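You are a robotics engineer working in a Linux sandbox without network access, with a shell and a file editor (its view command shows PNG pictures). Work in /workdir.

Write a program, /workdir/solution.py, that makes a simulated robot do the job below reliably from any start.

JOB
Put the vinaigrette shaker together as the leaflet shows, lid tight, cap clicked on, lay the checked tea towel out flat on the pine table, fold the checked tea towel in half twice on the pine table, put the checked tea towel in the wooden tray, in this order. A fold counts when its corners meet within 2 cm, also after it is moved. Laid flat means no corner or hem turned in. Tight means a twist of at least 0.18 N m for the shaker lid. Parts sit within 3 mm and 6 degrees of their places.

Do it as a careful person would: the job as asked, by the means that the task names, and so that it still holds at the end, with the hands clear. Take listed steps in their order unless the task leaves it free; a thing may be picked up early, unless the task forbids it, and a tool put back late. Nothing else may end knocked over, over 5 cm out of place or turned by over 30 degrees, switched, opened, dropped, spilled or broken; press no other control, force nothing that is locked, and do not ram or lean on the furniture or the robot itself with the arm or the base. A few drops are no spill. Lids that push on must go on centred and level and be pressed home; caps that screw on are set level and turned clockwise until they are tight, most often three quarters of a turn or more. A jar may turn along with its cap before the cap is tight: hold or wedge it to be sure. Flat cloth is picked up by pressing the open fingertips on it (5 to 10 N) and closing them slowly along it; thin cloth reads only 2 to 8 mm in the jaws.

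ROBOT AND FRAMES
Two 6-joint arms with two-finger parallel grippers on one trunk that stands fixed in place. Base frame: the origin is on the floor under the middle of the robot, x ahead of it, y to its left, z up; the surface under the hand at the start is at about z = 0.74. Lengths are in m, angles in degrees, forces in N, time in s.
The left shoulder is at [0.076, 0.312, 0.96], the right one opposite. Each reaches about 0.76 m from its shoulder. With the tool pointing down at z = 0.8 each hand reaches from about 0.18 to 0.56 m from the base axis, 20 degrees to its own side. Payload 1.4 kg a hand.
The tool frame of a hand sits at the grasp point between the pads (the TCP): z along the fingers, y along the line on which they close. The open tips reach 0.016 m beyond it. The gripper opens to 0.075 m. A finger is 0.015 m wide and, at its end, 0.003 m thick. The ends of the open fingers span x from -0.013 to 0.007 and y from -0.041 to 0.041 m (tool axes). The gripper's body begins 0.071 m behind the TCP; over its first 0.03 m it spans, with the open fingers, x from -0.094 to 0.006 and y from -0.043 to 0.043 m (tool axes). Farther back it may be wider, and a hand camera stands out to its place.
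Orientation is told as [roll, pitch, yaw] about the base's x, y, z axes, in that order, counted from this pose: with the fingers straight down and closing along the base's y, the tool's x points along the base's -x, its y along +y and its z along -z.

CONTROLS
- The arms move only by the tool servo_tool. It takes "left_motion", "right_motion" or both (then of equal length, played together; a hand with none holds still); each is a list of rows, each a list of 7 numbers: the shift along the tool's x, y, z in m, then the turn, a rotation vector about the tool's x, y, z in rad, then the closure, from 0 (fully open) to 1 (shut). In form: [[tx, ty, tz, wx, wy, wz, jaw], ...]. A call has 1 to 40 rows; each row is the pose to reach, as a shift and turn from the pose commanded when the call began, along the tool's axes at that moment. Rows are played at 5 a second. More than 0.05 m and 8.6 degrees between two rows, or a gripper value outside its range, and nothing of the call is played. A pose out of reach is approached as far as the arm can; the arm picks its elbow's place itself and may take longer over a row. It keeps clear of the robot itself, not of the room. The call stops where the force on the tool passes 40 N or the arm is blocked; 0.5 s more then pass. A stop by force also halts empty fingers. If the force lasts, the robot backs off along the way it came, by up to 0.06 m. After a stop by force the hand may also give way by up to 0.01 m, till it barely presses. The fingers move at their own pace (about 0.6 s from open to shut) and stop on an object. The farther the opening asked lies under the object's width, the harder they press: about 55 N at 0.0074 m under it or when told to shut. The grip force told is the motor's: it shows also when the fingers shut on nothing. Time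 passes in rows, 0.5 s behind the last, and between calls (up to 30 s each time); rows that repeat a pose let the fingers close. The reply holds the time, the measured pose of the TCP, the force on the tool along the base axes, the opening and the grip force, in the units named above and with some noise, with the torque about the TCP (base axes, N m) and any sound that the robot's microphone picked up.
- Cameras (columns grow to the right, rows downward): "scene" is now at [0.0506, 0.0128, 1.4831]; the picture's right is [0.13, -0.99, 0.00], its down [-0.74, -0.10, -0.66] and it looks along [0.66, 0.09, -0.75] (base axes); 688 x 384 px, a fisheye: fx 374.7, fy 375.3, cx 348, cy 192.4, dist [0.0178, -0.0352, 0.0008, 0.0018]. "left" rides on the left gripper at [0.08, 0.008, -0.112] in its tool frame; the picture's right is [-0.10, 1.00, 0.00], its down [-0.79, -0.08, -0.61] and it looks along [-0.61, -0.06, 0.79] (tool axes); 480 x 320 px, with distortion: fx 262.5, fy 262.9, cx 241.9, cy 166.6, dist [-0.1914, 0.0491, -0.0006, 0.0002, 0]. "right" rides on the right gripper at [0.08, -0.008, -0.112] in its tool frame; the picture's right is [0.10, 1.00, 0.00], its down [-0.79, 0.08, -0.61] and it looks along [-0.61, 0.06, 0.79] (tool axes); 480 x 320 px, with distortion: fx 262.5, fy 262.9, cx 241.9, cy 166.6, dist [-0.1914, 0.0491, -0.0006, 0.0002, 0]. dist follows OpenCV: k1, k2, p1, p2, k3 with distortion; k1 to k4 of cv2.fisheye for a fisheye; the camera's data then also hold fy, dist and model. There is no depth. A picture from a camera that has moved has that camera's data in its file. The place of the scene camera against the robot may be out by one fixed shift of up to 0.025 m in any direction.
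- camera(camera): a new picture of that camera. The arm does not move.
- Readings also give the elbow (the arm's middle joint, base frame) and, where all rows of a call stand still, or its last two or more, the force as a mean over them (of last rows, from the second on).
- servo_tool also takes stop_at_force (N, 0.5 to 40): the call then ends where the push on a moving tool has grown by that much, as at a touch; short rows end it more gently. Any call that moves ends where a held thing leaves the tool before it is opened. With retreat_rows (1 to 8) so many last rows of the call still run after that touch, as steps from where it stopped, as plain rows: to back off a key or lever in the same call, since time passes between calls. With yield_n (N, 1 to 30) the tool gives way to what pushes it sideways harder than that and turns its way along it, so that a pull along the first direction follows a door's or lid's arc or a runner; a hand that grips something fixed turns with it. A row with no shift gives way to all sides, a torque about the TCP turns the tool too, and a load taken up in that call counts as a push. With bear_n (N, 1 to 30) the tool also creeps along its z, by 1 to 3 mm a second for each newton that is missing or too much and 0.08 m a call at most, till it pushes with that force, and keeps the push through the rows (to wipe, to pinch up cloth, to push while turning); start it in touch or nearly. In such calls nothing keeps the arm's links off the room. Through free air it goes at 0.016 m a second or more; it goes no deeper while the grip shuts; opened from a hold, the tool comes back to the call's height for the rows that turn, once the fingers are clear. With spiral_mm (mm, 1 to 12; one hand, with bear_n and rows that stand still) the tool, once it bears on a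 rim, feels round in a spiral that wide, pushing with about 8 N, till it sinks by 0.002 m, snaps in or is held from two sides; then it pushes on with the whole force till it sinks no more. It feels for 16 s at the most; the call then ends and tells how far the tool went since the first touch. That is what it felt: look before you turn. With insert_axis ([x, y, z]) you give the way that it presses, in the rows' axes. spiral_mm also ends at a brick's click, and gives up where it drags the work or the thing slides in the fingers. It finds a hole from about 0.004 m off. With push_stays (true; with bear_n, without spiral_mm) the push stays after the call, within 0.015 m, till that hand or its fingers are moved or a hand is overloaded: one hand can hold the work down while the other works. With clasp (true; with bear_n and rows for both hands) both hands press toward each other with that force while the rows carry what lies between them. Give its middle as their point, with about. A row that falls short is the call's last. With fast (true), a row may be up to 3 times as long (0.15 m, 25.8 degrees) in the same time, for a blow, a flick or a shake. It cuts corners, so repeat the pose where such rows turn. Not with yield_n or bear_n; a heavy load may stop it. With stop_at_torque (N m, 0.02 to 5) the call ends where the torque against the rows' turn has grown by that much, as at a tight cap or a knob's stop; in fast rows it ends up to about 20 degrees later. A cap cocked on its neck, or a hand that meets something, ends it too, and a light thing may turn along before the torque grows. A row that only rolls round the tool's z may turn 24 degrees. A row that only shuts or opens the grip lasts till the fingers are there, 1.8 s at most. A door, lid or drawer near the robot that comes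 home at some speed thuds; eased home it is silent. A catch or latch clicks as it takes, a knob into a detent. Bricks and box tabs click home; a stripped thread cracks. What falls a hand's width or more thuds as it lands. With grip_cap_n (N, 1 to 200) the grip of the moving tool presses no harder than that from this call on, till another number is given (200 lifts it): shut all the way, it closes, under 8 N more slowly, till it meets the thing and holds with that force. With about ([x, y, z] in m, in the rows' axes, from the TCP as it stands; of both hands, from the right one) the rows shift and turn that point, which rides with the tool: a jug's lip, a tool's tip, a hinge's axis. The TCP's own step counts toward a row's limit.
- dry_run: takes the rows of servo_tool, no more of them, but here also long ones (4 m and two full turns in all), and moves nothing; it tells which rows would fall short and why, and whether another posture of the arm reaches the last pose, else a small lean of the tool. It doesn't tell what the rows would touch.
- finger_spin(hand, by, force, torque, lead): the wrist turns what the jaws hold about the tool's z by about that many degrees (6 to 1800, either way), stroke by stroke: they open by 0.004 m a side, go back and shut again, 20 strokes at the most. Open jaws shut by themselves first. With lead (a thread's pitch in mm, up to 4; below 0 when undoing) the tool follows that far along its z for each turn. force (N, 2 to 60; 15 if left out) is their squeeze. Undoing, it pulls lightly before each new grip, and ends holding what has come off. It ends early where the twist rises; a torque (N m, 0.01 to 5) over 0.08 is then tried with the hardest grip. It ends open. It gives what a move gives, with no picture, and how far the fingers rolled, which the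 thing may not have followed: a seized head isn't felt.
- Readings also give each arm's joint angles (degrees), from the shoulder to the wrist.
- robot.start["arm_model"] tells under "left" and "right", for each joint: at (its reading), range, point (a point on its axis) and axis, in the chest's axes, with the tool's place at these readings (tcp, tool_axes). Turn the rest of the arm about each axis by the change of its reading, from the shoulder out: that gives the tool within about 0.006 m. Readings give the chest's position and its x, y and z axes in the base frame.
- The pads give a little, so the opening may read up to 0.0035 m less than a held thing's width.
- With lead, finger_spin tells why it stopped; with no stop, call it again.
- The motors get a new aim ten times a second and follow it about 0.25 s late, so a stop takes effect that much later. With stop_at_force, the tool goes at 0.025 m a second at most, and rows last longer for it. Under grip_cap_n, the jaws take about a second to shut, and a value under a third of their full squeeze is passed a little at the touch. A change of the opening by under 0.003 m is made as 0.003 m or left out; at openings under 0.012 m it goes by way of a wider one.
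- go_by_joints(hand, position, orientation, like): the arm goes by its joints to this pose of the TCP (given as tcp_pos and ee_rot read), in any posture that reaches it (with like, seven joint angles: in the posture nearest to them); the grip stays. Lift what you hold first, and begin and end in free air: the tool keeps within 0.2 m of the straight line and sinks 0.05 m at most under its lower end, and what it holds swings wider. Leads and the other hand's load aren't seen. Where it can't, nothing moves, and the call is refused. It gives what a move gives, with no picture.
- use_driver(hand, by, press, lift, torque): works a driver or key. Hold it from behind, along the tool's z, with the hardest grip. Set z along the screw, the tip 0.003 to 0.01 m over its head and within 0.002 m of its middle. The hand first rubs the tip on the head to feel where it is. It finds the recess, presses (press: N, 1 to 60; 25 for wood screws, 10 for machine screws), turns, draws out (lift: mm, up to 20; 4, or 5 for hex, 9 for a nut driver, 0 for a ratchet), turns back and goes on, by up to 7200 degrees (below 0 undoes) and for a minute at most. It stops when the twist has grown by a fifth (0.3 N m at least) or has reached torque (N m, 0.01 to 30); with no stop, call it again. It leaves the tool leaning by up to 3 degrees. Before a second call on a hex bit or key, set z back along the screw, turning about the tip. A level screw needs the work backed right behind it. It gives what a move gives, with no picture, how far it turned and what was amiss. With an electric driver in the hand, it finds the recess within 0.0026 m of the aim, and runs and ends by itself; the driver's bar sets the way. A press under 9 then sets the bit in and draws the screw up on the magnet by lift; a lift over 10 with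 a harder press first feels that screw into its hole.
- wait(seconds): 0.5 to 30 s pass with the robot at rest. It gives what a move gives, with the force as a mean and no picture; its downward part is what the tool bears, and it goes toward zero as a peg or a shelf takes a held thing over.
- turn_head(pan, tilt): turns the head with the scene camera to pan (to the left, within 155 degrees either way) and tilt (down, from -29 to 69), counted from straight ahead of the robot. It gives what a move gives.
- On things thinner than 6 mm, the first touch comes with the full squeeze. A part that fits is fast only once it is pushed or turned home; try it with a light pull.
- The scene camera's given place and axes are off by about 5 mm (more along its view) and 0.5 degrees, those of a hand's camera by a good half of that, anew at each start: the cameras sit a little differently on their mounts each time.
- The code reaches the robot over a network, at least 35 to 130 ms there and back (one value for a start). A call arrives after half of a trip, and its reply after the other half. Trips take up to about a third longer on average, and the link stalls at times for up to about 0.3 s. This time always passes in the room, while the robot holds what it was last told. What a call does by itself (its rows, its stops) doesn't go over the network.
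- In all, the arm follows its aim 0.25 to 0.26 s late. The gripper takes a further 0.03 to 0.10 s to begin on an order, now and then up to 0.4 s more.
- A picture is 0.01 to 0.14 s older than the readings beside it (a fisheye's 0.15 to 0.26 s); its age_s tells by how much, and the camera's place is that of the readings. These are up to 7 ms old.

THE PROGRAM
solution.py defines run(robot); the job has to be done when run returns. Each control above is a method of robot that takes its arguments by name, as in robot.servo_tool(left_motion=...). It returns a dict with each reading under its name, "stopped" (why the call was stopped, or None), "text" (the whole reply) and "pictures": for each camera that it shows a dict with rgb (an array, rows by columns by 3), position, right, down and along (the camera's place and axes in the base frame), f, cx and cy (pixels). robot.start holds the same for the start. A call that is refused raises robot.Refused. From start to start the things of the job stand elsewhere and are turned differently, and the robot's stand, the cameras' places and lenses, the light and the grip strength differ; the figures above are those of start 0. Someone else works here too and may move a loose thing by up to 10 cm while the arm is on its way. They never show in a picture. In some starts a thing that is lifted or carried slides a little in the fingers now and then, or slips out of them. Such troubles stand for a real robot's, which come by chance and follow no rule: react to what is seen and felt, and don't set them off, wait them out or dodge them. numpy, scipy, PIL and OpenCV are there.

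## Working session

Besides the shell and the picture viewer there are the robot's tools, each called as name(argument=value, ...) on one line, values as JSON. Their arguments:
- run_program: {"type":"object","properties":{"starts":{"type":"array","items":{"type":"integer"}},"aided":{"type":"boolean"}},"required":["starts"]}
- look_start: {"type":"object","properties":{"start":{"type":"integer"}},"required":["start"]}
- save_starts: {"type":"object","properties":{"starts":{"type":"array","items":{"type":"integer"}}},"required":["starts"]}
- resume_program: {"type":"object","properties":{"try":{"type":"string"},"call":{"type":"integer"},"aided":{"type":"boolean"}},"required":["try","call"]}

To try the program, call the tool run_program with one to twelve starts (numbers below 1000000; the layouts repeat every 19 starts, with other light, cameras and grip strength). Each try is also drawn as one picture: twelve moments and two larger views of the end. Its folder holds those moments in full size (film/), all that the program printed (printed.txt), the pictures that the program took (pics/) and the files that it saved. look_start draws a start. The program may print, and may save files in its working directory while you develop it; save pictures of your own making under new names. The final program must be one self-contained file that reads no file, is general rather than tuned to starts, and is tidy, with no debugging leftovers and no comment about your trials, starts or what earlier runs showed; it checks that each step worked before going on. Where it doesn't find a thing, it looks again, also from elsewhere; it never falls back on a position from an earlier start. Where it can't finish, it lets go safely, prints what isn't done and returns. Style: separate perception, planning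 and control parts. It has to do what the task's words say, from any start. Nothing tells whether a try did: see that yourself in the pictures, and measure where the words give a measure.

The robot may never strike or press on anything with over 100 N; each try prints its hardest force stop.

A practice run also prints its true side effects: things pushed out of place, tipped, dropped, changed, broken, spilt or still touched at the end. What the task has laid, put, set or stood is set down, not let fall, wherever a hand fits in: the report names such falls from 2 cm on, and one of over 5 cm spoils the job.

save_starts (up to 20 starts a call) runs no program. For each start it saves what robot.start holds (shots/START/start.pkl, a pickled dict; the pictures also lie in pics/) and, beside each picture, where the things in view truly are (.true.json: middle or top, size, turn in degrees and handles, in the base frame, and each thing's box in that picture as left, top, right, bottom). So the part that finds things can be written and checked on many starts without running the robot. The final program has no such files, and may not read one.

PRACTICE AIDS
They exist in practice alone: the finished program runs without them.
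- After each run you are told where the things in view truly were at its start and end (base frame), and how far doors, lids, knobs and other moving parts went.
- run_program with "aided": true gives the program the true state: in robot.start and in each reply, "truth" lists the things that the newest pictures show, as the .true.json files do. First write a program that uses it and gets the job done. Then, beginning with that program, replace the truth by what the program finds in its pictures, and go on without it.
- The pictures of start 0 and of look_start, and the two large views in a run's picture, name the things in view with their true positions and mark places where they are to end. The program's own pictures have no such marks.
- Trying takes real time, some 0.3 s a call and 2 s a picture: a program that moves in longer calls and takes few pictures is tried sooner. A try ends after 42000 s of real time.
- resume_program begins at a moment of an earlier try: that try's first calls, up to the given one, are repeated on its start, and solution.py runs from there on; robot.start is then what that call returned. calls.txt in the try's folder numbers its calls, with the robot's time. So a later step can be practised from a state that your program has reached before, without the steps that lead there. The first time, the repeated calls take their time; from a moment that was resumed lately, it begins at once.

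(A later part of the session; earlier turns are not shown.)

```bash
cd /workdir/dev; cat src/20_view.py src/22_calibration.py
```

```text
# ======================================================================================
# Perception
# ======================================================================================

def camera_pose(picture):
    """The camera's pose as the robot reports it."""
    u, _, v = np.linalg.svd(np.array([picture["right"], picture["down"], picture["along"]], float).T)
    return Pose(vec(picture["position"]), u @ v)


def corrected(pose, error):
    """A camera's pose after a shift (mm) and a turn about its own axes (degrees)."""
    return Pose(pose.p + error[:3] / 1000, pose.R @ rotation(error[3:]))


class View:
    """A picture with its camera. One from a hand also knows that hand's joints and pose."""

    def __init__(self, picture, pose, q=None, hand=None):
        self.rgb = np.asarray(picture["rgb"])
        self.pose, self.rated_pose, self.q, self.hand = pose, camera_pose(picture), q, hand
        self.focal = vec(picture["f"], picture["fy"])
        self.centre = vec(picture["cx"], picture["cy"])
        self.dist = vec(picture["dist"])
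        self.fisheye = picture["model"] == "fisheye"
        trace_view(self)  #DBG

    def smooth(self, sigma=0.7):
        return cv2.GaussianBlur(self.rgb.astype(np.float32), (0, 0), sigma)

    def project(self, points, pose=None):
        """The pixels of points; those far outside the field of view land off the picture."""
        x, y, z = np.moveaxis((pose or self.pose).to_local(np.asarray(points, float)), -1, 0)
        k, off_axis = self.dist, np.hypot(x, y)
        if self.fisheye:
            angle = np.arctan2(off_axis, z)
            a2 = angle * angle
            scale = angle * (1 + a2 * (k[0] + a2 * (k[1] + a2 * (k[2] + a2 * k[3])))) / np.maximum(off_axis, 1e-9)
            return np.stack([x * scale, y * scale], -1) * self.focal + self.centre
        depth = np.maximum(z, off_axis / 2 + 1e-6)
        x, y = x / depth, y / depth
        r2 = x * x + y * y
        scale = 1 + r2 * (k[0] + r2 * (k[1] + r2 * k[4]))
        return np.stack([x * scale + 2 * k[2] * x * y + k[3] * (r2 + 2 * x * x),
                         y * scale + 2 * k[3] * x * y + k[2] * (r2 + 2 * y * y)], -1) * self.focal + self.centre

    def rays(self, pixels):
        pixels = np.asarray(pixels, float)
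        matrix = np.array([[self.focal[0], 0, self.centre[0]], [0, self.focal[1], self.centre[1]], [0, 0, 1]])
        flat = pixels.reshape(-1, 1, 2)
        if self.fisheye:
            plane = cv2.fisheye.undistortPoints(flat, matrix, self.dist)
        else:
            plane = cv2.undistortPointsIter(flat, matrix, self.dist, None, None, (3, 30, 1e-8))
        rays = unit(np.c_[plane.reshape(-1, 2), np.ones(len(flat))]) @ self.pose.R.T
        return rays.reshape(pixels.shape[:-1] + (3,))

    def on_level(self, pixels, z):
        rays = self.rays(pixels)
        return self.pose.p + rays * ((z - self.pose.p[2]) / np.minimum(rays[..., 2], -0.02))[..., None]

    def shows(self, pixels, border=2):
        height, width = self.rgb.shape[:2]
        return ((pixels >= border) & (pixels <= (width - 1 - border, height - 1 - border))).all(-1)

    def from_above(self, image, grid, z=TABLE):
        """An image of this view, resampled onto a level grid; zero where it shows nothing."""
        pixels = self.project(grid.points(z)).astype(np.float32)
        return cv2.remap(image, pixels[..., 0], pixels[..., 1], cv2.INTER_LINEAR)


@dataclass
class Grid:
    """A map of a part of the table: rows run along x, columns along y."""
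    x: tuple
    y: tuple
    cell: float

    def points(self, z):
        xs, ys = np.arange(*self.x, self.cell), np.arange(*self.y, self.cell)
        return np.stack(np.broadcast_arrays(xs[:, None], ys[None, :], z), -1)

    def place(self, cells):
        return np.asarray(cells) * self.cell + (self.x[0], self.y[0])

    def cells(self, places):
        return (np.asarray(places)[..., :2] - (self.x[0], self.y[0])) / self.cell


WORKTOP = Grid((0.16, 0.80), (-0.72, 0.56), 0.004)


def sample(image, pixels):
    return ndimage.map_coordinates(image, [pixels[..., 1], pixels[..., 0]], order=1, mode="nearest")


def disc(radius):
    return cv2.getStructuringElement(cv2.MORPH_ELLIPSE, (2 * radius + 1, 2 * radius + 1))


def grown(mask, radius):
    """A mask grown by so many pixels, or shrunk if the radius is negative."""
    operation = cv2.dilate if radius > 0 else cv2.erode
    return operation(mask.astype(np.uint8), disc(abs(radius))) > 0


class Colours:
    """Colour cues of a view, taken against the pine so that light and colour cast drop out."""

    def __init__(self, view):
        self.image = view.smooth()
        logs = np.log(self.image + 3)
        blue, green = logs[..., 2] - logs[..., 0], logs[..., 1] - logs[..., 0]
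        top = self.image.max(2)
        pine = (blue < -0.55) & (green > 0.55 * blue) & (green < -0.05) & (top > 40)
        pine &= top > 0.75 * np.median(top[pine]) if pine.any() else pine
        if pine.sum() < 200:
            self.pine, pine_blue, pine_green = np.percentile(top, 70), -0.95, -0.33
        else:
            self.pine, pine_blue, pine_green = (np.median(cue[pine]) for cue in (top, blue, green))
        self.brightness = top / self.pine
        self.blue, self.green = blue - pine_blue, green - pine_green
        self.dark = self.brightness < 0.3
        self.pale = np.clip(self.blue / 0.8, 0, 1)


def steepest_fall(image, pixels, normals, reach):
    """Where along each normal an image falls most steeply: the offsets and the falls."""
    offsets = np.arange(-reach - 2, reach + 2.01, 0.5)
    profiles = sample(image, pixels[:, None] + normals[:, None] * offsets[:, None])
    falls = profiles[:, :-6] - profiles[:, 6:]
    middles = offsets[3:-3]
    best = np.argmax(falls * (1 - 0.3 * (middles / (reach + 1)) ** 2), axis=1)
    near = np.clip(best[:, None] + np.arange(-1, 7), 0, len(offsets) - 2)
    weights = np.take_along_axis(np.maximum(-np.diff(profiles), 0), near, 1) ** 2 + 1e-12
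    return (weights * (offsets[near] + 0.25)).sum(1) / weights.sum(1), falls[np.arange(len(best)), best]


def robust_fit(misses, priors, x, spread, scale, weight=1.0):
    """One linearised least-squares step in which misses well over `scale` count for little."""
    def linearised(function):
        value = function(x)
        return value, np.array([(function(x + step) - value) / 0.01 for step in np.diag(0.01 * spread)]).T

    (miss, slope), (prior, prior_slope) = linearised(misses), linearised(priors)
    step = np.zeros(len(x))
    for _ in range(12):
        weights = (weight / scale) ** 2 / (1 + ((miss + slope @ step) / scale) ** 2)
        step = -np.linalg.solve(slope.T * weights @ slope + prior_slope.T @ prior_slope,
                                slope.T * weights @ miss + prior_slope.T @ prior)
    return x + step * spread


@dataclass
class Slab:
    """A rectangular thing on the table; yaw is the bearing of its length."""
    centre: np.ndarray
    yaw: float
    size: tuple

    @property
    def axes(self):
        return np.array([heading(self.yaw)[:2], heading(self.yaw + 90)[:2]])

    def corners(self):
        return self.centre + np.array([[-1, -1], [1, -1], [1, 1], [-1, 1]]) * self.size / 2 @ self.axes

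    def distance(self, points):
        """The level distance of points from the outline, negative inside."""
        beyond = abs((np.asarray(points)[..., :2] - self.centre) @ self.axes.T) - np.divide(self.size, 2)
        return norm(np.maximum(beyond, 0)) + np.minimum(beyond.max(-1), 0)

    def outline(self, spacing, inset=0.0):
        """Points along the four sides, less an inset at the corners, with their outward normals."""
        corners, points, normals = self.corners(), [], []
        for a, b in zip(corners, np.roll(corners, -1, 0)):
            along = unit(b - a)
            steps = np.linspace(inset, norm(b - a) - inset, int(norm(b - a) / spacing + 0.01))
            points.append(a + steps[:, None] * along)
            normals.append(np.tile((along[1], -along[0]), (len(steps), 1)))
        return np.vstack(points), np.vstack(normals)


def best_rectangle(inside, around, grid, size, yaws):
    """The rectangle that is best filled by one map and ringed by another, with its score."""
    span = int(norm(vec(size)) / 2 / grid.cell) + 6
    offsets = (np.indices((2 * span + 1,) * 2).transpose(1, 2, 0) - span) * grid.cell
    best = (-np.inf, None)
    for yaw in yaws:
        distance = Slab(np.zeros(2), yaw, size).distance(offsets)
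        score = 0
        for image, zone in ((inside, (distance < 0) & (distance > -0.03)), (around, (distance > 0) & (distance < 0.016))):
            score = score + cv2.filter2D(image.astype(np.float32), -1, (zone / zone.sum()).astype(np.float32),
                                         borderType=cv2.BORDER_CONSTANT)
        cell = np.unravel_index(score.argmax(), score.shape)
        if score[cell] / 2 > best[0]:
            best = (score[cell] / 2, Slab(grid.place(cell), float(yaw), size))
    return best


BOARD_SIZE, BOARD_HEIGHT = (0.24, 0.17), 0.007


def find_board(view):
    """The white prep board, roughly, or None."""
    colours = Colours(view)
    lit = view.from_above((~colours.dark).astype(np.float32), WORKTOP, TABLE + 0.005)
    pale = view.from_above(colours.pale, WORKTOP, TABLE + 0.005)
    score, board = best_rectangle(lit * (pale > 0.6), lit * (pale < 0.4), WORKTOP, BOARD_SIZE, range(-90, 90, 3))
    return board if score > 0.7 else None


def fingertip_pixels(view, mount):
    """The pixels of the two open fingers' ends, seen dark against whatever lies behind them."""
    brightness, found = view.smooth().max(2), []
    for u, v in view.project(FINGER_ENDS, mount).astype(int):
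        window = cv2.resize(brightness[v - 28:v + 28, u - 28:u + 28], None, fx=4, fy=4)
        finger = window < (np.percentile(window, 3) + np.percentile(window[:56], 30)) / 2
        labels, count = ndimage.label(finger)
        if not count:
            return np.full((2, 2), np.nan)
        rows, columns = np.nonzero(labels == 1 + np.argmax(np.bincount(labels.ravel())[1:]))
        end = rows < rows.min() + 8
        found.append(vec(u - 28.5 + (columns[end].mean() + 0.5) / 4, v - 28.5 + rows.min() / 4))
    return np.array(found)


FINGER_ENDS = np.array([[0.007, -0.039, 0.016], [0.007, 0.039, 0.016]])


class Calibration:
    """Fits the errors of the arms and cameras, and the board's place, to pictures of the board.

    The unknowns are, for each arm, six joint offsets, its base's shift and its camera's shift
    and turn, then the scene camera's shift and turn, then the board's shift and turn.
    """

    ARM_SPREAD = vec([0.6, 0.7, 0.6, 3.5, 1.5, 3], [15] * 3, [5] * 3, [0.3] * 3)
    SPREAD = vec(ARM_SPREAD, ARM_SPREAD, [14] * 3, [0.5] * 3, [40, 40, 5])

    def __init__(self, arms, board):
        self.arms, self.first_board = arms, board
        self.x = np.zeros(len(self.SPREAD))
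        self.shots = []

    def errors(self, arm, x):
        return x[15 * self.arms.index(arm):][:9]

    def mount(self, arm, x):
        return corrected(arm.rated_mount, x[15 * self.arms.index(arm):][9:15])

    @staticmethod
    def scene_error(x):
        return x[30:36]

    def board(self, x):
        return replace(self.first_board, centre=self.first_board.centre + x[36:38] / 1000,
                       yaw=self.first_board.yaw + x[38])

    def camera(self, arm, view, x):
        if arm is None:
            return corrected(view.rated_pose, self.scene_error(x))
        return arm.chain.true_pose(view.q, self.errors(arm, x)).then(self.mount(arm, x))

    def add(self, arm, view):
        colours = Colours(view)
        tips = fingertip_pixels(view, arm.rated_mount) if arm else None
        self.shots.append((arm, view, colours.pale, grown(colours.dark, 4), tips))

    def _outline(self, camera, x):
        """The board's outline as a camera sees it: its foot on near sides, its top on far ones."""
        points, normals = self.board(x).outline(0.006, inset=0.016)
        near = ((camera.p[:2] - points) * normals).sum(1) > 0
        z = TABLE + np.where(near, 0.001, BOARD_HEIGHT - 0.001)
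        return np.c_[points, z], np.c_[-normals[:, 1], normals[:, 0], 0 * z]

    def _edges(self, shot, reach):
        """The pixels where a picture shows the outline, with the outline's normals there."""
        arm, view, pale, dark, _ = shot
        camera = self.camera(arm, view, self.x)
        points, tangents = self._outline(camera, self.x)
        pixels = view.project(points, camera)
        along = unit(view.project(points + tangents * 0.002, camera) - pixels)
        normals = np.c_[-along[:, 1], along[:, 0]]
        offsets, falls = steepest_fall(pale, pixels, normals, reach)
        found = pixels + normals * offsets[:, None]
        good = (falls > 0.35) & view.shows(found, 4) & (sample(dark.astype(np.float32), found) < 0.1)
        return good, found[good], normals[good]

    def _misses(self, shot, edges, x):
        arm, view = shot[:2]
        good, found, normals = edges
        camera = self.camera(arm, view, x)
        return ((view.project(self._outline(camera, x)[0][good], camera) - found) * normals).sum(1)

    def _priors(self, x):
        """Everything is near its rated value, and straight ahead the tool is about where it is read."""
        terms = [x / self.SPREAD]
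        for arm in self.arms:
            mine = [shot for shot in self.shots if shot[0] is arm]
            ahead = Pose(at_height(arm.chain.base + heading(0) * 0.3, 0.85), FINGERS_DOWN)
            terms.append((arm.chain.true_pose(arm.chain.inverse(ahead), self.errors(arm, x)).p - ahead.p) / 0.004)
            if mine:
                tips = np.nanmedian([shot[4] for shot in mine], axis=0)
                misses = mine[0][1].project(FINGER_ENDS, self.mount(arm, x)) - tips
                terms.append(np.nan_to_num(misses).ravel() / 0.4)
        return np.concatenate(terms)

    def solve(self, reaches):
        """Refines the fit, seeking edges within each reach (pixels) in turn."""
        for reach in reaches:
            edges = [self._edges(shot, reach if shot[0] else min(reach, 8)) for shot in self.shots]

            def misses(x):
                return np.concatenate([self._misses(shot, found, x) * (1 if shot[0] else 3)
                                       for shot, found in zip(self.shots, edges)])

            self.x = robust_fit(misses, self._priors, self.x, self.SPREAD, max(reach / 5, 0.8), weight=0.3)

    def support(self, arm):
        """For each picture of an arm (None: the scene camera), the edge points that fit."""
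        shots = [shot for shot in self.shots if shot[0] is arm]
        return [int((abs(self._misses(shot, self._edges(shot, 4), self.x)) < 1.5).sum()) for shot in shots]
```

```bash
cd /workdir/dev; cat src/40_control.py src/50_job.py
```

```text
# ======================================================================================
# Control
# ======================================================================================

class Arm:
    """One arm: its calibration, its last reading, and the aim that its servo holds."""

    def __init__(self, name, start):
        self.name = name
        self.side = 1 if name == "left" else -1
        self.chain = Chain(self.side)
        self.errors = np.zeros(9)
        self.read(start)
        self.rated_mount = self.chain.forward(self.q).inverse().then(camera_pose(start["pictures"][name]))
        self.mount = self.rated_mount
        self.aim, self.goal = self.q.copy(), self.q.copy()
        self.course = np.zeros(6)
        self.trim = np.zeros((2, 6))
        self.unsure = np.ones(6, bool)
        self.gap = self.opening
        self.load = np.zeros(3)

    def read(self, reply):
        axes = Rotation.from_euler("xyz", reply[self.name + "_ee_rot"], degrees=True).as_matrix()
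        self.q = self.chain.inverse(Pose(vec(reply[self.name + "_tcp_pos"]), axes @ FINGERS_DOWN))
        self.force = vec(reply.get(self.name + "_mean force", reply[self.name + "_force"]))
        self.torque = vec(reply[self.name + "_torque"])
        self.opening = reply[self.name + "_opening"]

    @property
    def pose(self):
        return self.chain.true_pose(self.q, self.errors)

    @property
    def target(self):
        """The pose that the arm was last sent to."""
        return self.chain.true_pose(self.goal, self.errors)

    def joints_for(self, pose):
        return self.chain.reading_for(pose, self.errors)

    def margin(self, pose):
        return self.chain.margin(self.joints_for(pose))

    def outward(self, point):
        """The bearing of a point from this arm's base."""
        return bearing(point - self.chain.base)

    def lead(self, q, course):
        """What the aim has to be ahead by for joints that move the way of `course`."""
        trim = np.where(course > 0, self.trim[0], self.trim[1])
        return course * self.chain.play(q) + abs(course) * trim

    def learn(self, run_in):
        """After a move through free air, takes in how far the joints really trailed."""
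        moved = (run_in * self.course > 0.5) & (abs(self.course) > 0.99)
        miss = np.where(moved, self.aim - self.q - self.lead(self.q, self.course), 0)
        astray = self.unsure | (abs(miss) > 0.8)
        self.aim = self.aim - np.where(astray, miss, 0)
        for row, way in enumerate((self.course > 0, self.course < 0)):
            self.trim[row] = np.clip(self.trim[row] + np.where(way & ~astray, 0.8 * miss, 0), -0.8, 0.8)
        self.unsure &= ~moved

    def lose_aim(self):
        """The robot has set a new aim by itself: it is guessed from the force on the tool."""
        self.aim = self.q + self.chain.deflection(self.q, -self.force * (norm(self.force) > 4))
        self.goal = self.q.copy()
        self.course = np.zeros(6)
        self.unsure[:] = True


@dataclass
class Step:
    """One row for one arm: joint angles, the opening, and the force that the tool pushes with."""
    q: np.ndarray
    gap: float
    push: np.ndarray


class Rig:
    """Moves the arms to true poses and takes pictures with true camera poses."""

    WIDEST = 0.075
    ROW_SHIFT, ROW_TURN = 0.048, 8.3

    def __init__(self, robot):
        self.robot = robot
        self.left, self.right = self.arms = Arm("left", robot.start), Arm("right", robot.start)
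        self.scene_error = np.zeros(6)
        self.reply = robot.start

    def other(self, arm):
        return self.left if arm is self.right else self.right

    def call(self, name, **arguments):
        self.reply = getattr(self.robot, name)(**arguments)
        for arm in self.arms:
            arm.read(self.reply)
        return self.reply

    def look(self, arm=None):
        """A picture by this arm's camera, or by the scene camera."""
        name = arm.name if arm else "scene"
        picture = self.robot.camera(camera=name)["pictures"][name]
        if arm is None:
            return View(picture, corrected(camera_pose(picture), self.scene_error))
        arm.q = arm.chain.inverse(camera_pose(picture).then(arm.rated_mount.inverse()))
        return View(picture, arm.pose.then(arm.mount), arm.q, arm.pose)

    def play(self, tracks, hold=2, free=True, **options):
        """Plays tracks of equal length, {arm: [Step]}. Tells why it was stopped, if it was."""
        rows = {arm: self._rows(arm, steps + steps[-1:] * hold) for arm, steps in tracks.items()}
        rows = self._refined(rows)
        count = len(next(iter(rows.values()))) - 1
        for first in range(0, count, 40):
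            batch = {arm: track[first:first + 41] for arm, track in rows.items()}
            motions = {arm.name + "_motion": self._relative(arm, track) for arm, track in batch.items()}
            stopped = self.call("servo_tool", **motions, **options)["stopped"]
            for arm, track in batch.items():
                arm.aim, arm.course, step = track[-1]
                arm.goal, arm.gap, arm.load = step.q, step.gap, step.push
                if stopped or "bear_n" in options:
                    arm.lose_aim()
                elif free and hold and first + 40 >= count and not step.push.any():
                    arm.learn(step.q - track[max(len(track) - hold - 5, 0)][2].q)
            if stopped:
                return stopped
        return None

    @staticmethod
    def _rows(arm, steps):
        """The aims that make the soft, sticky joints pass through the steps."""
        rows, course, last = [(arm.aim, arm.course, Step(arm.goal, arm.gap, arm.load))], arm.course, arm.goal
        for step in steps:
            course = np.clip(course + (step.q - last) / 0.06, -1, 1)
            last = step.q
            aim = step.q + arm.lead(step.q, course) + arm.chain.deflection(step.q, step.push)
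            rows.append((np.clip(aim, Chain.LOW + 0.5, Chain.HIGH - 0.5), course, step))
        return rows

    def _refined(self, rows):
        """Splits rows that are longer than the servo takes."""
        parts = 1
        for arm, track in rows.items():
            poses = [arm.chain.forward(row[0]) for row in track]
            sizes = [max(norm(b.p - a.p) / self.ROW_SHIFT, norm(rotvec_of(a.R.T @ b.R)) / self.ROW_TURN)
                     for a, b in zip(poses, poses[1:])]
            parts = np.maximum(parts, np.ceil(sizes)).astype(int)
        return {arm: track[:1] + [(a[0] + (b[0] - a[0]) * k / n, b[1], b[2])
                                  for a, b, n in zip(track, track[1:], parts) for k in range(1, n + 1)]
                for arm, track in rows.items()}

    def _relative(self, arm, track):
        origin = arm.chain.forward(track[0][0]).inverse()
        rows = []
        for aim, _, step in track[1:]:
            pose = origin.then(arm.chain.forward(aim))
            closure = min(max(1 - step.gap / self.WIDEST, 0), 1)
            rows.append(vec(pose.p, np.radians(rotvec_of(pose.R)), closure).tolist())
        return rows

    def follow(self, routes, pace=0.03, gap=None, push=None, least=1, **options):
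        """Takes the arms together along {arm: [Pose]}, by their joints from pose to pose."""
        knots = {}
        for arm, poses in routes.items():
            joints = [arm.joints_for(pose) for pose in poses]
            if min(arm.chain.margin(q) for q in joints) < 0:
                raise Trouble(f"a pose is out of the {arm.name} arm's reach")
            knots[arm] = np.array([arm.goal] + joints)
        lengths = np.max([[self._length(arm, a, b, pace) for a, b in zip(q, q[1:])]
                          for arm, q in knots.items()], axis=0)
        marks = np.r_[0, np.cumsum(lengths + 1e-6)]
        count = max(least, math.ceil(marks[-1]) + (marks[-1] > 2))
        shares = np.arange(1, count + 1) / count
        places = marks[-1] * (shares - 0.06 * np.sin(2 * np.pi * shares))
        tracks = {}
        for arm, q in knots.items():
            joints = np.array([np.interp(places, marks, column) for column in q.T]).T
            end_gap = arm.gap if gap is None else gap
            end_push = np.zeros(3) if push is None else push
            tracks[arm] = [Step(row, arm.gap + (end_gap - arm.gap) * share, arm.load + (end_push - arm.load) * share)
                           for row, share in zip(joints, shares)]
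        return self.play(tracks, **options)

    @staticmethod
    def _length(arm, a, b, pace):
        """The number of rows that the way between two postures takes."""
        poses = [arm.chain.forward(a + (b - a) * share) for share in (0, 0.5, 1)]
        return sum(max(norm(v.p - u.p) / pace, norm(rotvec_of(u.R.T @ v.R)) / 5.8) for u, v in zip(poses, poses[1:]))

    def straight(self, goals, **options):
        """Takes the tools together in straight lines to {arm: Pose}."""
        count = max(math.ceil(max(norm(pose.p - arm.target.p) / 0.02, norm(rotvec_of(arm.target.R.T @ pose.R)) / 8))
                    for arm, pose in goals.items()) or 1
        return self.follow({arm: [arm.target.toward(pose, k / count) for k in range(1, count + 1)]
                            for arm, pose in goals.items()}, **options)

    def settle(self, goals, within=0.0012, tries=4, way=-UP):
        """Works off what friction has left between the tools and {arm: Pose}.

        Tiny moves stick and slip, so the joints back off and come in again, from the side that
        suits a further move along `way`.
        """
        for attempt in range(tries + 1):
            tracks = {}
            for arm, pose in goals.items():
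                wanted, error = arm.joints_for(pose), pose.p - arm.pose.p
                if norm(error - 0.5 * way * (error @ way)) > within or abs(wanted - arm.q).max() > 0.7:
                    run_in = wanted - arm.joints_for(pose.shifted(-0.008 * way))
                    run_in = np.where(run_in < -0.1, -1, 1) * np.maximum(abs(run_in), 0.7)
                    tracks[arm] = [Step(wanted - run_in * share, arm.gap, np.zeros(3))
                                   for share in (1.0, 1.1, 1.1, 0.8, 0.45, 0.15, 0)]
            trace("settle", [round(1000 * norm(pose.p - arm.pose.p), 1) for arm, pose in goals.items()], level=2)  #DBG
            if not tracks or attempt == tries:
                break
            self.play(tracks)

    def grip(self, arms, gap, rows=1, hold=2, **options):
        """Sets the opening while the arms keep their aims."""
        motions = {}
        for arm in arms:
            gaps = np.linspace(arm.gap, gap, rows + 1)[1:].tolist() + [gap] * hold
            motions[arm.name + "_motion"] = [[0.0] * 6 + [min(max(1 - g / self.WIDEST, 0), 1)] for g in gaps]
            arm.gap = gap
        if self.call("servo_tool", **motions, **options)["stopped"]:
            for arm in arms:
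                arm.lose_aim()


# ======================================================================================
# The job
# ======================================================================================

def reaching(arm, point, yaw=None, least=0.0, margin=6):
    """The pose at a point that leans the least, away from the arm's base or toward it."""
    out = arm.outward(point)
    yaw = out if yaw is None else yaw
    for lean in sorted(np.arange(least - 40, 90, 2), key=lambda angle: abs(angle - least)):
        pose = Pose(vec(point), tool_axes(yaw, lean, out))
        if arm.margin(pose) > margin:
            return pose
    raise Trouble(f"the {arm.name} arm does not reach {np.round(point, 2)}")


def parking(arm):
    return Pose(vec(0.2, 0.5 * arm.side, 1.0), tool_axes(40 * arm.side, 10))


def park(rig, *arms):
    rig.follow({arm: [parking(arm)] for arm in arms or rig.arms}, pace=0.04, gap=Rig.WIDEST)


def board_viewpoints(arm, board):
    """Poses, high over the parts, from which a hand's camera sees the board in varied ways."""
    x, y = board.centre
    if arm.side > 0:
        places = [(0.24, y + 0.02, 0.94, 0), (x - 0.02, y + 0.09, 0.94, -80), (0.44, y - 0.02, 0.95, -110),
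                  (x - 0.02, y - 0.09, 0.94, 75), (0.26, y - 0.17, 0.97, 40), (0.40, y - 0.2, 0.96, 70)]
    else:
        places = [(0.23, y - 0.17, 0.96, 25), (0.26, y - 0.24, 0.94, 65), (0.36, y - 0.20, 0.95, 95),
                  (0.42, y - 0.27, 0.93, 125), (0.34, y - 0.36, 0.98, 90)]
    poses = []
    for *point, yaw in places:
        out = arm.outward(vec(point))
        poses.append(reaching(arm, vec(point), out + np.clip(wrap(yaw - out), -100, 100)))
    return poses


def calibrate(rig):
    """Calibrates arms and cameras on the board. Returns the board and the pictures taken."""
    park(rig)
    rig.call("turn_head", pan=0, tilt=58)
    overview = rig.look()
    board = find_board(overview)
    if board is None:
        raise Trouble("the board is not to be seen")
    fit, views = Calibration(rig.arms, board), []
    fit.add(None, overview)
    for arm in (rig.right, rig.left):
        for pose in board_viewpoints(arm, board):
            rig.follow({arm: [pose]}, hold=3)
            trace("err", (arm.pose.p - pose.p) * 1000, arm.q - arm.goal)  #DBG
            views.append((arm, rig.look(arm)))
            fit.add(*views[-1])
        park(rig, arm)
    fit.solve((40, 25, 12, 6, 3, 3))
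    trace("calibrated", fit.x.round(1), fit.board(fit.x), [fit.support(arm) for arm in (None, *rig.arms)])  #DBG
    rig.scene_error = fit.scene_error(fit.x)
    for arm in rig.arms:
        arm.errors, arm.mount = fit.errors(arm, fit.x), fit.mount(arm, fit.x)
    for arm, view in views:
        view.pose = fit.camera(arm, view, fit.x)
    overview.pose = fit.camera(None, overview, fit.x)
    return fit.board(fit.x), overview, [view for _, view in views]
```

```bash
cd /workdir/dev; cat build.py dbg.py env.py ed.py tr.sh; cat x3.py
```

```text
"""build.py final | build.py EXPERIMENT.py [try checkpoint]"""
import sys, glob, pickle, zlib, base64
def source(debug):
    s = ''.join(open(f).read() for f in sorted(glob.glob('/workdir/dev/src/*.py')))
    if debug: return s + open('/workdir/dev/dbg.py').read()
    return ''.join(l for l in s.splitlines(True) if '#DBG' not in l)
if __name__ == '__main__':
    if sys.argv[1] == 'final': s = source(False)
    else:
        s = source(True)
        if len(sys.argv) > 2:
            st = pickle.load(open(f'/workdir/runs/{sys.argv[2]}/log.pkl', 'rb'))['states'][sys.argv[3]]
            s += f'\nBLOB = {base64.b64encode(zlib.compress(pickle.dumps(st)))!r}\n'; print('resume', sys.argv[2], 'call', st[0])
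        s += '\n' + open(sys.argv[1]).read() + '\ndef run(robot): debug_run(robot, body)\n'
    compile(s, 'solution.py', 'exec'); open('/workdir/solution.py', 'w').write(s)

import pickle, time, zlib, base64, traceback
np.set_printoptions(precision=3, suppress=True, linewidth=200)
LOG = {'calls': [], 'views': [], 'lines': [], 'states': {}, 'data': []}
TRUTH = {}
CALL0 = [0]
def ncall(): return CALL0[0] + len(LOG['calls'])
def trace(*a, level=1):
    s = f'[{ncall()}] ' + ' '.join(f'{x:.4g}' if isinstance(x, (float, np.floating)) else str(x).replace('np.float64', '') for x in a)
    LOG['lines'].append(s)
    if level == 0: print(s)
def trace_view(v): v.call = ncall(); v.truth = dict(TRUTH); LOG['views'].append(v)
def keep(name, *a): LOG['data'].append((ncall(), name, a))
KNOWN = {h + x for h in ('left', 'right') for x in ['_tcp_pos', '_ee_rot', '_force', '_torque', '_opening', '_grip_force', '_joint angles', '_elbow', '_mean force', " joints allow a turn about the tool's z of"]} | {'time', 'chest position', 'chest axes', 'head pan, tilt'}
class Spy:
    def __init__(s, robot):
        s.robot = robot; s.start = robot.start; s.Refused = robot.Refused; s.note(robot.start); s.t0 = time.time()
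    def note(s, r):
        for t in r.get('truth') or []: TRUTH[t['name']] = t
    def __getattr__(s, name):
        def f(**a):
            r = getattr(s.robot, name)(**a); s.note(r)
            LOG['calls'].append((name, a, {k: v for k, v in r.items() if k != 'pictures'}))
            extra = [l for l in r['text'].split('\n') if l.split(':')[0] not in KNOWN and not l.startswith('stops so far')]
            if extra and name != 'camera': trace('   >', ' | '.join(extra)[:300])
            return r
        return f
def plain(o):
    if isinstance(o, (Pose, View, Slab, Arm, Chain)) or hasattr(o, '__dataclass_fields__') or type(o).__name__ in ('Scene', 'World'):
        return ('@', type(o).__name__, {k: plain(v) for k, v in o.__dict__.items()})
    if isinstance(o, dict): return {k: plain(v) for k, v in o.items()}
    if isinstance(o, list): return [plain(v) for v in o]
    if isinstance(o, tuple): return tuple(plain(v) for v in o)
    return o
def unplain(o):
    if isinstance(o, tuple) and len(o) == 3 and isinstance(o[0], str) and o[0] == '@':
        x = object.__new__(globals()[o[1]]); x.__dict__.update({k: unplain(v) for k, v in o[2].items()}); return x
    if isinstance(o, dict): return {k: unplain(v) for k, v in o.items()}
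    if isinstance(o, list): return [unplain(v) for v in o]
    if isinstance(o, tuple): return tuple(unplain(v) for v in o)
    return o
def checkpoint(name, rig, extra=None):
    LOG['states'][name] = (ncall(), pickle.dumps(plain((rig.arms, rig.scene_error, extra)))); trace('checkpoint', name)
def restore(robot, blob):
    n, s = pickle.loads(zlib.decompress(base64.b64decode(blob))); CALL0[0] = n
    rig = object.__new__(Rig); rig.robot = robot; rig.reply = robot.start
    rig.arms, rig.scene_error, extra = unplain(pickle.loads(s)); rig.left, rig.right = rig.arms
    return rig, extra
def save_log(robot):
    open('trace.txt', 'w').write('\n'.join(LOG['lines']) + '\n')
    pickle.dump(plain(LOG), open('log.pkl', 'wb')); print('real', round(time.time() - robot.t0), 'calls', ncall())
def debug_run(robot, body):
    robot = Spy(robot)
    try: body(robot)
    except Exception: trace(traceback.format_exc()[-900:], level=0)
    finally: save_log(robot)
def load_log(name): return unplain(pickle.load(open(f'/workdir/runs/{name}/log.pkl', 'rb')))
import sys; sys.path.insert(0,'/workdir/dev')
import build, mont, glob, json
open('/tmp/sol_dev.py','w').write(build.source(True)); sys.path.insert(0,'/tmp')
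from sol_dev import *
import sol_dev
def show(ims,cols=2,scale=1.0,out='/workdir/view/a.png'): mont.mont([np.ascontiguousarray(i) for i in ims],out,cols,scale)
def sub(f,a,b,n=1):
    f='/workdir/dev/src/'+f if '/' not in f else f
    s=open(f).read(); assert s.count(a)==n,(f,a,s.count(a)); open(f,'w').write(s.replace(a,b))
def cut(f,a,b,new):
    """replace from start of a up to (not including) b; b=None: to the end"""
    f='/workdir/dev/src/'+f if '/' not in f else f
    s=open(f).read(); assert s.count(a)==1,(f,a,s.count(a)); i=s.index(a); j=len(s) if b is None else s.index(b,i+len(a)); open(f,'w').write(s[:i]+new+s[j:])
#!/bin/bash
# compact trace
python3 - "$@" <<'P'
import sys,re
out=[]
for l in open(f'/workdir/runs/{sys.argv[1]}/trace.txt'):
    l=re.sub(r'\s+',' ',l.strip()).replace('[ ','[').replace(' ]',']').replace('array','')
    m=re.match(r'\[\d+\] settle \[\((.*)\)\]',l)
    if m:
        if out and out[-1].startswith('  s:'): out[-1]+=' '+m[1]
        else: out.append('  s: '+m[1])
    else: out.append(l)
a=int(sys.argv[2]) if len(sys.argv)>2 else 0; b=int(sys.argv[3]) if len(sys.argv)>3 else 10**6; n=0
for l in out:
    m=re.match(r'\[(\d+)\]',l); n=int(m[1]) if m else n
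    if a<=n<=b: print(l[:260])
P
def body(robot):
    rig,board=restore(robot,BLOB); L=rig.left
    rig.look(); g=vec(board.centre-TRUTH['prep board']['centre'][:2],0)
    def T(n): return vec(TRUTH[n]['centre'])+g
    def rep(*ns):
        rig.look(L); trace(*[(n[-6:],TRUTH[n]['centre'],TRUTH[n]['tilt'],TRUTH[n]['yaw']) for n in ns],'F',L.force,'o',L.opening,level=1)
    B,S,D,C='vinaigrette shaker','strainer insert','shaker lid','spout cap'
    def transit(P,gap=None):
        rig.follow({L:[reaching(L,at_height(L.target.p,0.93),bearing(-L.target.R[:,0])),reaching(L,at_height(P.p,0.93),bearing(-P.R[:,0])),P]},gap=gap)
    def up(h): rig.straight({L:L.target.raised(h)},pace=0.015)
    def pick(p,w,force,yaw=None):
        P=Pose(p,tool_axes(L.outward(p) if yaw is None else yaw)); transit(P.raised(0.035),min(0.075,w+0.025)); rig.look(L)
        rig.straight({L:P.raised(0.005)},pace=0.01); rig.settle({L:P.raised(0.005)}); rig.straight({L:P},least=3)
        trace('at',(L.pose.p-p)*1000); rig.grip([L],0,hold=6,grip_cap_n=force); up(0.04); return P
    def place(p,F,yaw=None):
        P=Pose(p,tool_axes(L.outward(p) if yaw is None else yaw)); transit(P.raised(0.04)); rig.look(L)
        rig.straight({L:P.raised(0.014)},pace=0.01); rig.settle({L:P.raised(0.014)}); rig.look(L)
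        rig.straight({L:P},pace=0.004,free=False); trace('down',(L.pose.p-p)*1000,L.force)
        rig.follow({L:[P]},push=-UP*F,least=4); trace('pressed',(L.pose.p-p)*1000,L.force,rotvec_of(L.pose.R@P.R.T)); return P
    def letgo(w):
        rig.follow({L:[L.pose]},least=3,free=False); rig.grip([L],min(0.075,w+0.02),rows=3); up(0.04)
    pick(T(B)+UP*0.045,0.05,25); rep(B); W=vec(0.34,0.07,0.74) if 0 else vec(0.38,0.11,0.74)
    place(W+UP*0.105,4); letgo(0.06); rep(B)
    top=T(B)+UP*0.06
    pick(T(S)+UP*(0.007-0.005+0.016),0.049,15); rep(S)
    place(top+UP*(0.004-0.005+0.016),5); rep(B,S); letgo(0.049); rep(B,S)
    pick(T(D)+UP*(-0.019+0.020),0.059,40); rep(D); checkpoint('lid',rig,board)
    top=T(B)+UP*0.06; out=L.outward(top)
    P=place(top+UP*(-0.008+0.020),6,out+105); rep(B,S,D); checkpoint('seated',rig,board)
    for stroke in range(3):
        p=L.pose.p; F=(8,20,20)[stroke]
        rig.follow({L:[Pose(p,tool_axes(out+105))]},push=-UP*F,least=4)
        for a in range(105,-105,-35):
            rig.follow({L:[Pose(p,tool_axes(out+a-k)) for k in range(5,36,5)]},push=-UP*F)
            trace('turn',a-35,(L.pose.p-p)*1000,rotvec_of(L.pose.R@L.target.R.T),L.force,L.torque)
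            if abs(L.torque[2])>0.6: break
        rep(B,D)
        rig.follow({L:[L.pose]},least=4,free=False); rig.grip([L],0.075,rows=2); q=L.pose.p; up(0.03); rep(B,D)
        if stroke==2 or a>-70: break
        p=at_height(T(D),q[2])
        rig.follow({L:[Pose(p+UP*0.03,tool_axes(out+k)) for k in range(-100,106,15)]}); P=Pose(p,tool_axes(out+105)); rig.straight({L:P},pace=0.01); rig.settle({L:P}); rig.grip([L],0,hold=6,grip_cap_n=50)
    checkpoint('tight',rig,board)
    pick(T(C)+UP*(-0.0085+0.020),0.027,50); rep(C)
    P=place(T(D)+UP*(0.019-0.012+0.020),8); rep(D,C)
    for F in (15,22,28): rig.follow({L:[P]},push=-UP*F,least=4); trace('cap',(L.pose.p-P.p)*1000,L.force)
    letgo(0.027); rep(B,S,D,C); up(0.02)
```

```bash
cd /workdir/dev; ls /workdir/runs | tr '\n' ' '; ls /workdir/shots | tr '\n' ' '; cat > p0.py <<'E'
from env import *
L=load_log('014_start21'); V=L['views']
print(len(V)); 
for k,t in V[-1].truth.items(): print(k,{a:b for a,b in t.items() if a in('centre','yaw','tilt','size')})
show([cv2.resize(V[0].rgb,(573,320))[:,46:526]]+[V[i].rgb for i in (2,6,8,-4,-3,-2,-1,10)],3,0.9)
E
python3 p0.py; cat mont.py
```

```text
002_start0 003_start0 004_start0 005_start17 005_start3 006_start3 007_start4 008_start4 009_start4 010_start4 011_start4 012_start4 013_start17 013_start22 013_start23 013_start3 013_start36 013_start4 014_start19 014_start20 014_start21 014_start22 014_start23 014_start24 014_start25 014_start26 014_start27 014_start28 015_start21 015_start36 016_start21 017_start22 018_start22 019_start22 0 1 10 11 12 13 14 15 16 17 18 2 3 4 5 6 7 8 9 16
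vinaigrette shaker {'centre': [0.562, 0.237, 0.768], 'size': [0.056, 0.056, 0.12], 'yaw': 83.0, 'tilt': 90}
strainer insert {'centre': [0.364, 0.342, 0.754], 'size': [0.049, 0.049, 0.014], 'yaw': 13.0, 'tilt': 0}
shaker lid {'centre': [0.264, 0.346, 0.766], 'size': [0.059, 0.059, 0.038], 'yaw': -23.0, 'tilt': 0}
spout cap {'centre': [0.333, 0.216, 0.755], 'size': [0.027, 0.027, 0.017], 'yaw': -74.0, 'tilt': 0}
checked tea towel {'centre': [0.435, -0.066, 0.766]}
pine table {'size': [1.29, 0.79], 'yaw': -90.0}
linen tray {'size': [0.223, 0.293], 'yaw': -98.0}
prep board {'centre': [0.36, 0.299, 0.743], 'size': [0.17, 0.24, 0.007], 'yaw': -93.0, 'tilt': 0}
wooden tray {'centre': [0.325, -0.364, 0.755], 'size': [0.235, 0.305, 0.03], 'yaw': -98.0, 'tilt': 0}
shaker leaflet {'centre': [0.773, -0.004, 0.873], 'size': [0.42, 0.193, 0.265], 'yaw': -89.0, 'tilt': 0}
import sys, numpy as np
from PIL import Image, ImageDraw
def mont(files,out,cols=2,scale=1.0,rot=False,crop=None):
    ims=[]
    for f in files:
        im=Image.open(f).convert('RGB') if isinstance(f,str) else Image.fromarray(f)
        if crop: im=im.crop(crop)
        if rot and isinstance(f,str) and 'scene' not in f: im=im.rotate(180)
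        im=im.resize((int(im.width*scale),int(im.height*scale)),Image.LANCZOS)
        if isinstance(f,str): ImageDraw.Draw(im).text((3,3),f.split('/')[-1][:-4],fill=(255,255,0))
        ims.append(im)
    w=max(i.width for i in ims); h=max(i.height for i in ims); rows=-(-len(ims)//cols)
    M=Image.new('RGB',(w*min(cols,len(ims)),h*rows))
    for k,i in enumerate(ims): M.paste(i,(k%cols*w,k//cols*h))
    M.save(out)
if __name__=='__main__':
    import argparse
    a=argparse.ArgumentParser(); a.add_argument('f',nargs='+'); a.add_argument('-o',default='view/a.png'); a.add_argument('-c',type=int,default=2); a.add_argument('-s',type=float,default=1); a.add_argument('-r',action='store_true'); a.add_argument('--crop',type=int,nargs=4)
    a=a.parse_args(); mont(a.f,a.o,a.c,a.s,a.r,a.crop)
```

View /workdir/view/a.png

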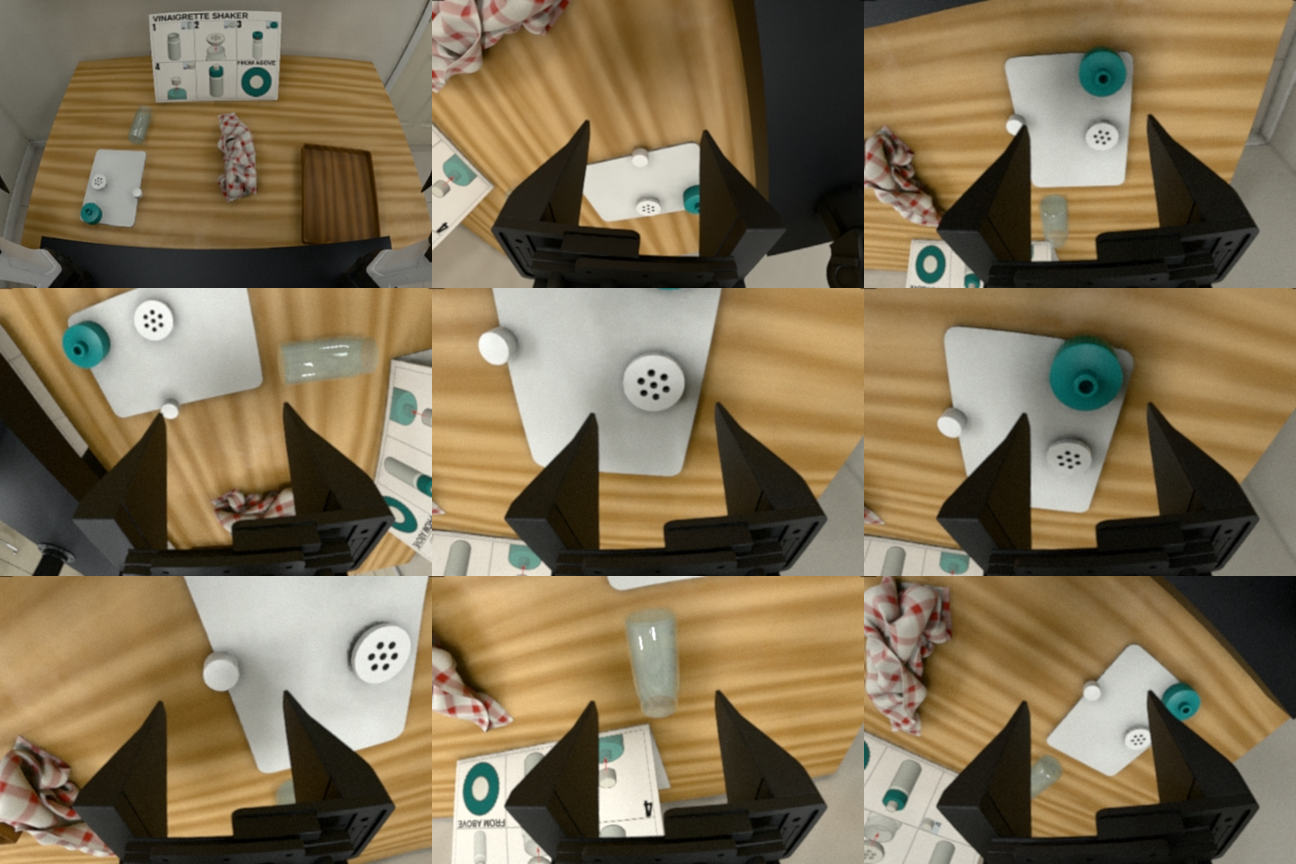

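```bash
cd /workdir/dev; cat x2.py; python3 - <<'E'
import json,glob
for s in range(19):
    f=glob.glob(f'/workdir/shots/{s}/pics/*scene*.true.json') or glob.glob(f'/workdir/shots/{s}/*scene*.true.json')
    T=json.load(open(f[0])); T=T if isinstance(T,list) else T.get('things',T)
    d={t['name']:t for t in T}
    o=f'{s:2d}'
    for n in ('vinaigrette shaker','strainer insert','shaker lid','spout cap','prep board','shaker leaflet'):
        t=d.get(n)
        o+=' | '+(' '.join(f'{v:.3f}' for v in t['centre'][:(3 if n not in('prep board','shaker leaflet') else 2)])+(f" t{t.get('tilt')}" if t.get('tilt') else '')+(f" y{t['yaw']:.0f}" if n in('prep board','shaker leaflet') or t.get('tilt') else '') if t else '-')
    print(o)
E
```

```text
def body(robot):
    rig=Rig(robot); park(rig); L=rig.left; ch=L.chain
    def send(qs):
        o=ch.forward(L.aim).inverse(); rows=[]
        for q in qs:
            p=o.then(ch.forward(q)); rows.append(vec(p.p,np.radians(rotvec_of(p.R)),0).tolist())
        r=rig.call('servo_tool',left_motion=rows); L.aim=qs[-1]; return vec(r['time'],L.aim,L.q)
    P=reaching(L,vec(0.38,0.2,0.93)); rig.follow({L:[P]}); q0=L.joints_for(P); pl=ch.play(q0); keep('pl',pl)
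    send([L.aim+(q0-2.5*pl-L.aim)*k/4 for k in (1,2,3,4)]); D=[]
    for s in list(np.arange(-2.25,2.51,0.25))+list(np.arange(2.25,-2.51,-0.25)): D.append(send([q0+s*pl]*2))
    keep('sweep',np.array(D)); D=[]
    rng=np.random.default_rng(0); pl=pl*vec(1,1,-1,1,-1,1)
    for kind in range(4):
        for k in range(6):
            t=q0+rng.normal(size=6)*0.5
            if kind==0: qs=[t+pl*a*(-1)**i for i,a in enumerate(np.linspace(1.8,0.6,12))]+[t]*2
            if kind==1: qs=[t+pl*a*(-1)**i for i,a in enumerate(np.linspace(1.6,0.7,7)) for _ in (0,1)]+[t]*2
            if kind==2: qs=[t+pl*a*(-1)**i for i,a in enumerate(np.linspace(2.4,1.0,8))]+[t]*2
            if kind==3: qs=[t-pl*2]*3+[t+pl*a for a in (-1,0,0.5,0.8,1,1,1)]
            u=t+rng.choice([-1,1],6)*2*pl; send([L.aim+(u-L.aim)*k/3 for k in (1,2,3,3)]); qs=[(u+qs[0])/2]+qs; r=send(qs); D.append(vec(kind,t,r[7:]))
    keep('dither',np.array(D))
 0 | 0.379 0.209 0.807 | 0.478 0.251 0.754 t22 y120 | 0.338 0.304 0.766 | 0.278 0.161 0.753 t23 y-159 | 0.355 0.250 y-92 | -
 1 | 0.393 0.081 0.800 | 0.446 0.343 0.754 | 0.354 0.296 0.766 | 0.211 0.140 0.748 | 0.402 0.265 y-97 | -
 2 | 0.562 0.237 0.768 t90 y83 | 0.364 0.342 0.754 | 0.264 0.346 0.766 | 0.333 0.216 0.755 | 0.360 0.299 y-93 | -
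 3 | 0.383 0.075 0.800 | 0.372 0.317 0.754 | 0.294 0.274 0.766 | 0.286 0.131 0.748 | 0.355 0.250 y-90 | -
 4 | 0.570 0.222 0.767 t90 y89 | 0.386 0.317 0.754 | 0.357 0.236 0.766 | 0.298 0.166 0.755 | 0.355 0.250 y-90 | -
 5 | 0.568 0.199 0.767 t90 y81 | 0.406 0.342 0.754 | 0.308 0.396 0.764 t11 y-136 | 0.326 0.236 0.755 | 0.360 0.296 y-94 | -
 6 | 0.508 0.120 0.767 t90 y39 | 0.455 0.320 0.754 | 0.290 0.324 0.766 | 0.221 0.067 0.748 | 0.346 0.282 y-97 | -
 7 | 0.412 0.199 0.807 | 0.397 0.331 0.754 | 0.308 0.271 0.766 | 0.280 0.192 0.753 t20 y-58 | 0.312 0.282 y-100 | -
 8 | 0.536 0.106 0.767 t90 y39 | 0.457 0.277 0.754 | 0.321 0.347 0.765 t13 y180 | 0.251 0.076 0.748 | 0.362 0.258 y-88 | -
 9 | 0.513 0.185 0.800 | 0.443 0.354 0.754 | 0.257 0.418 0.765 t13 y-116 | 0.306 0.140 0.748 | 0.355 0.339 y-97 | -
10 | 0.458 0.108 0.800 | 0.391 0.342 0.752 t17 y60 | 0.251 0.280 0.766 | 0.321 0.061 0.748 | 0.355 0.250 y-90 | -
11 | 0.380 0.198 0.807 | 0.457 0.336 0.753 t19 y102 | 0.321 0.326 0.766 | 0.302 0.161 0.755 | 0.355 0.248 y-86 | -
12 | 0.509 0.074 0.767 t90 y-155 | 0.448 0.303 0.754 | 0.282 0.337 0.766 | 0.346 0.157 0.753 t21 y35 | 0.360 0.251 y-91 | -
13 | 0.437 0.268 0.807 | 0.399 0.439 0.753 t20 y103 | 0.306 0.414 0.766 | 0.327 0.158 0.748 | 0.355 0.350 y-90 | -
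14 | 0.465 0.147 0.807 | 0.414 0.263 0.754 | 0.304 0.223 0.766 | 0.310 0.013 0.748 | 0.362 0.185 y-93 | -
15 | 0.510 0.137 0.800 | 0.440 0.343 0.754 | 0.313 0.318 0.766 | 0.289 0.113 0.748 | 0.344 0.274 y-79 | -
16 | 0.387 -0.028 0.800 | 0.367 0.234 0.754 | 0.485 0.213 0.764 t10 y-16 | 0.331 0.096 0.755 | 0.353 0.152 y-91 | -
17 | 0.412 0.078 0.767 t90 y-9 | 0.419 0.279 0.754 | 0.320 0.309 0.766 | 0.344 0.199 0.755 | 0.355 0.250 y-90 | -
18 | 0.419 0.075 0.807 | 0.470 0.217 0.754 | 0.308 0.170 0.766 | 0.291 -0.061 0.748 | 0.355 0.150 y-90 | -
```

```bash
cd /workdir/dev; python3 - <<'E'
from ed import *
sub('50_job.py','''        view.pose = fit.camera(arm, view, fit.x)
''','''        view.pose, view.hand = fit.camera(arm, view, fit.x), arm.chain.true_pose(view.q, arm.errors)
''')
E
cat > x6.py <<'E'
def body(robot):
    rig=Rig(robot); board,overview,views=calibrate(rig); L=rig.left; checkpoint('cal',rig,(board,overview,views))
    rig.look(); trace(board,TRUTH['prep board']['centre'],TRUTH['prep board']['yaw'],level=0)
    for n in ('strainer insert','shaker lid','spout cap','vinaigrette shaker'):
        t=TRUTH[n]; p=vec(t['centre']); top=p[2]+(0.06 if n[0]=='v' and t['tilt']<45 else 0.02)
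        for d in (-45,45):
            q=at_height(p,max(top+0.06,0.90)); q[0]=min(max(q[0],0.26),0.50)
            P=reaching(L,q,L.outward(q)+d)
            rig.follow({L:[reaching(L,at_height(L.target.p,0.93),bearing(-L.target.R[:,0])),P.raised(0.02),P]},hold=3); rig.look(L)
    park(rig,L); rig.look()
E
python3 build.py x6.py
```

```text
(no output)
```

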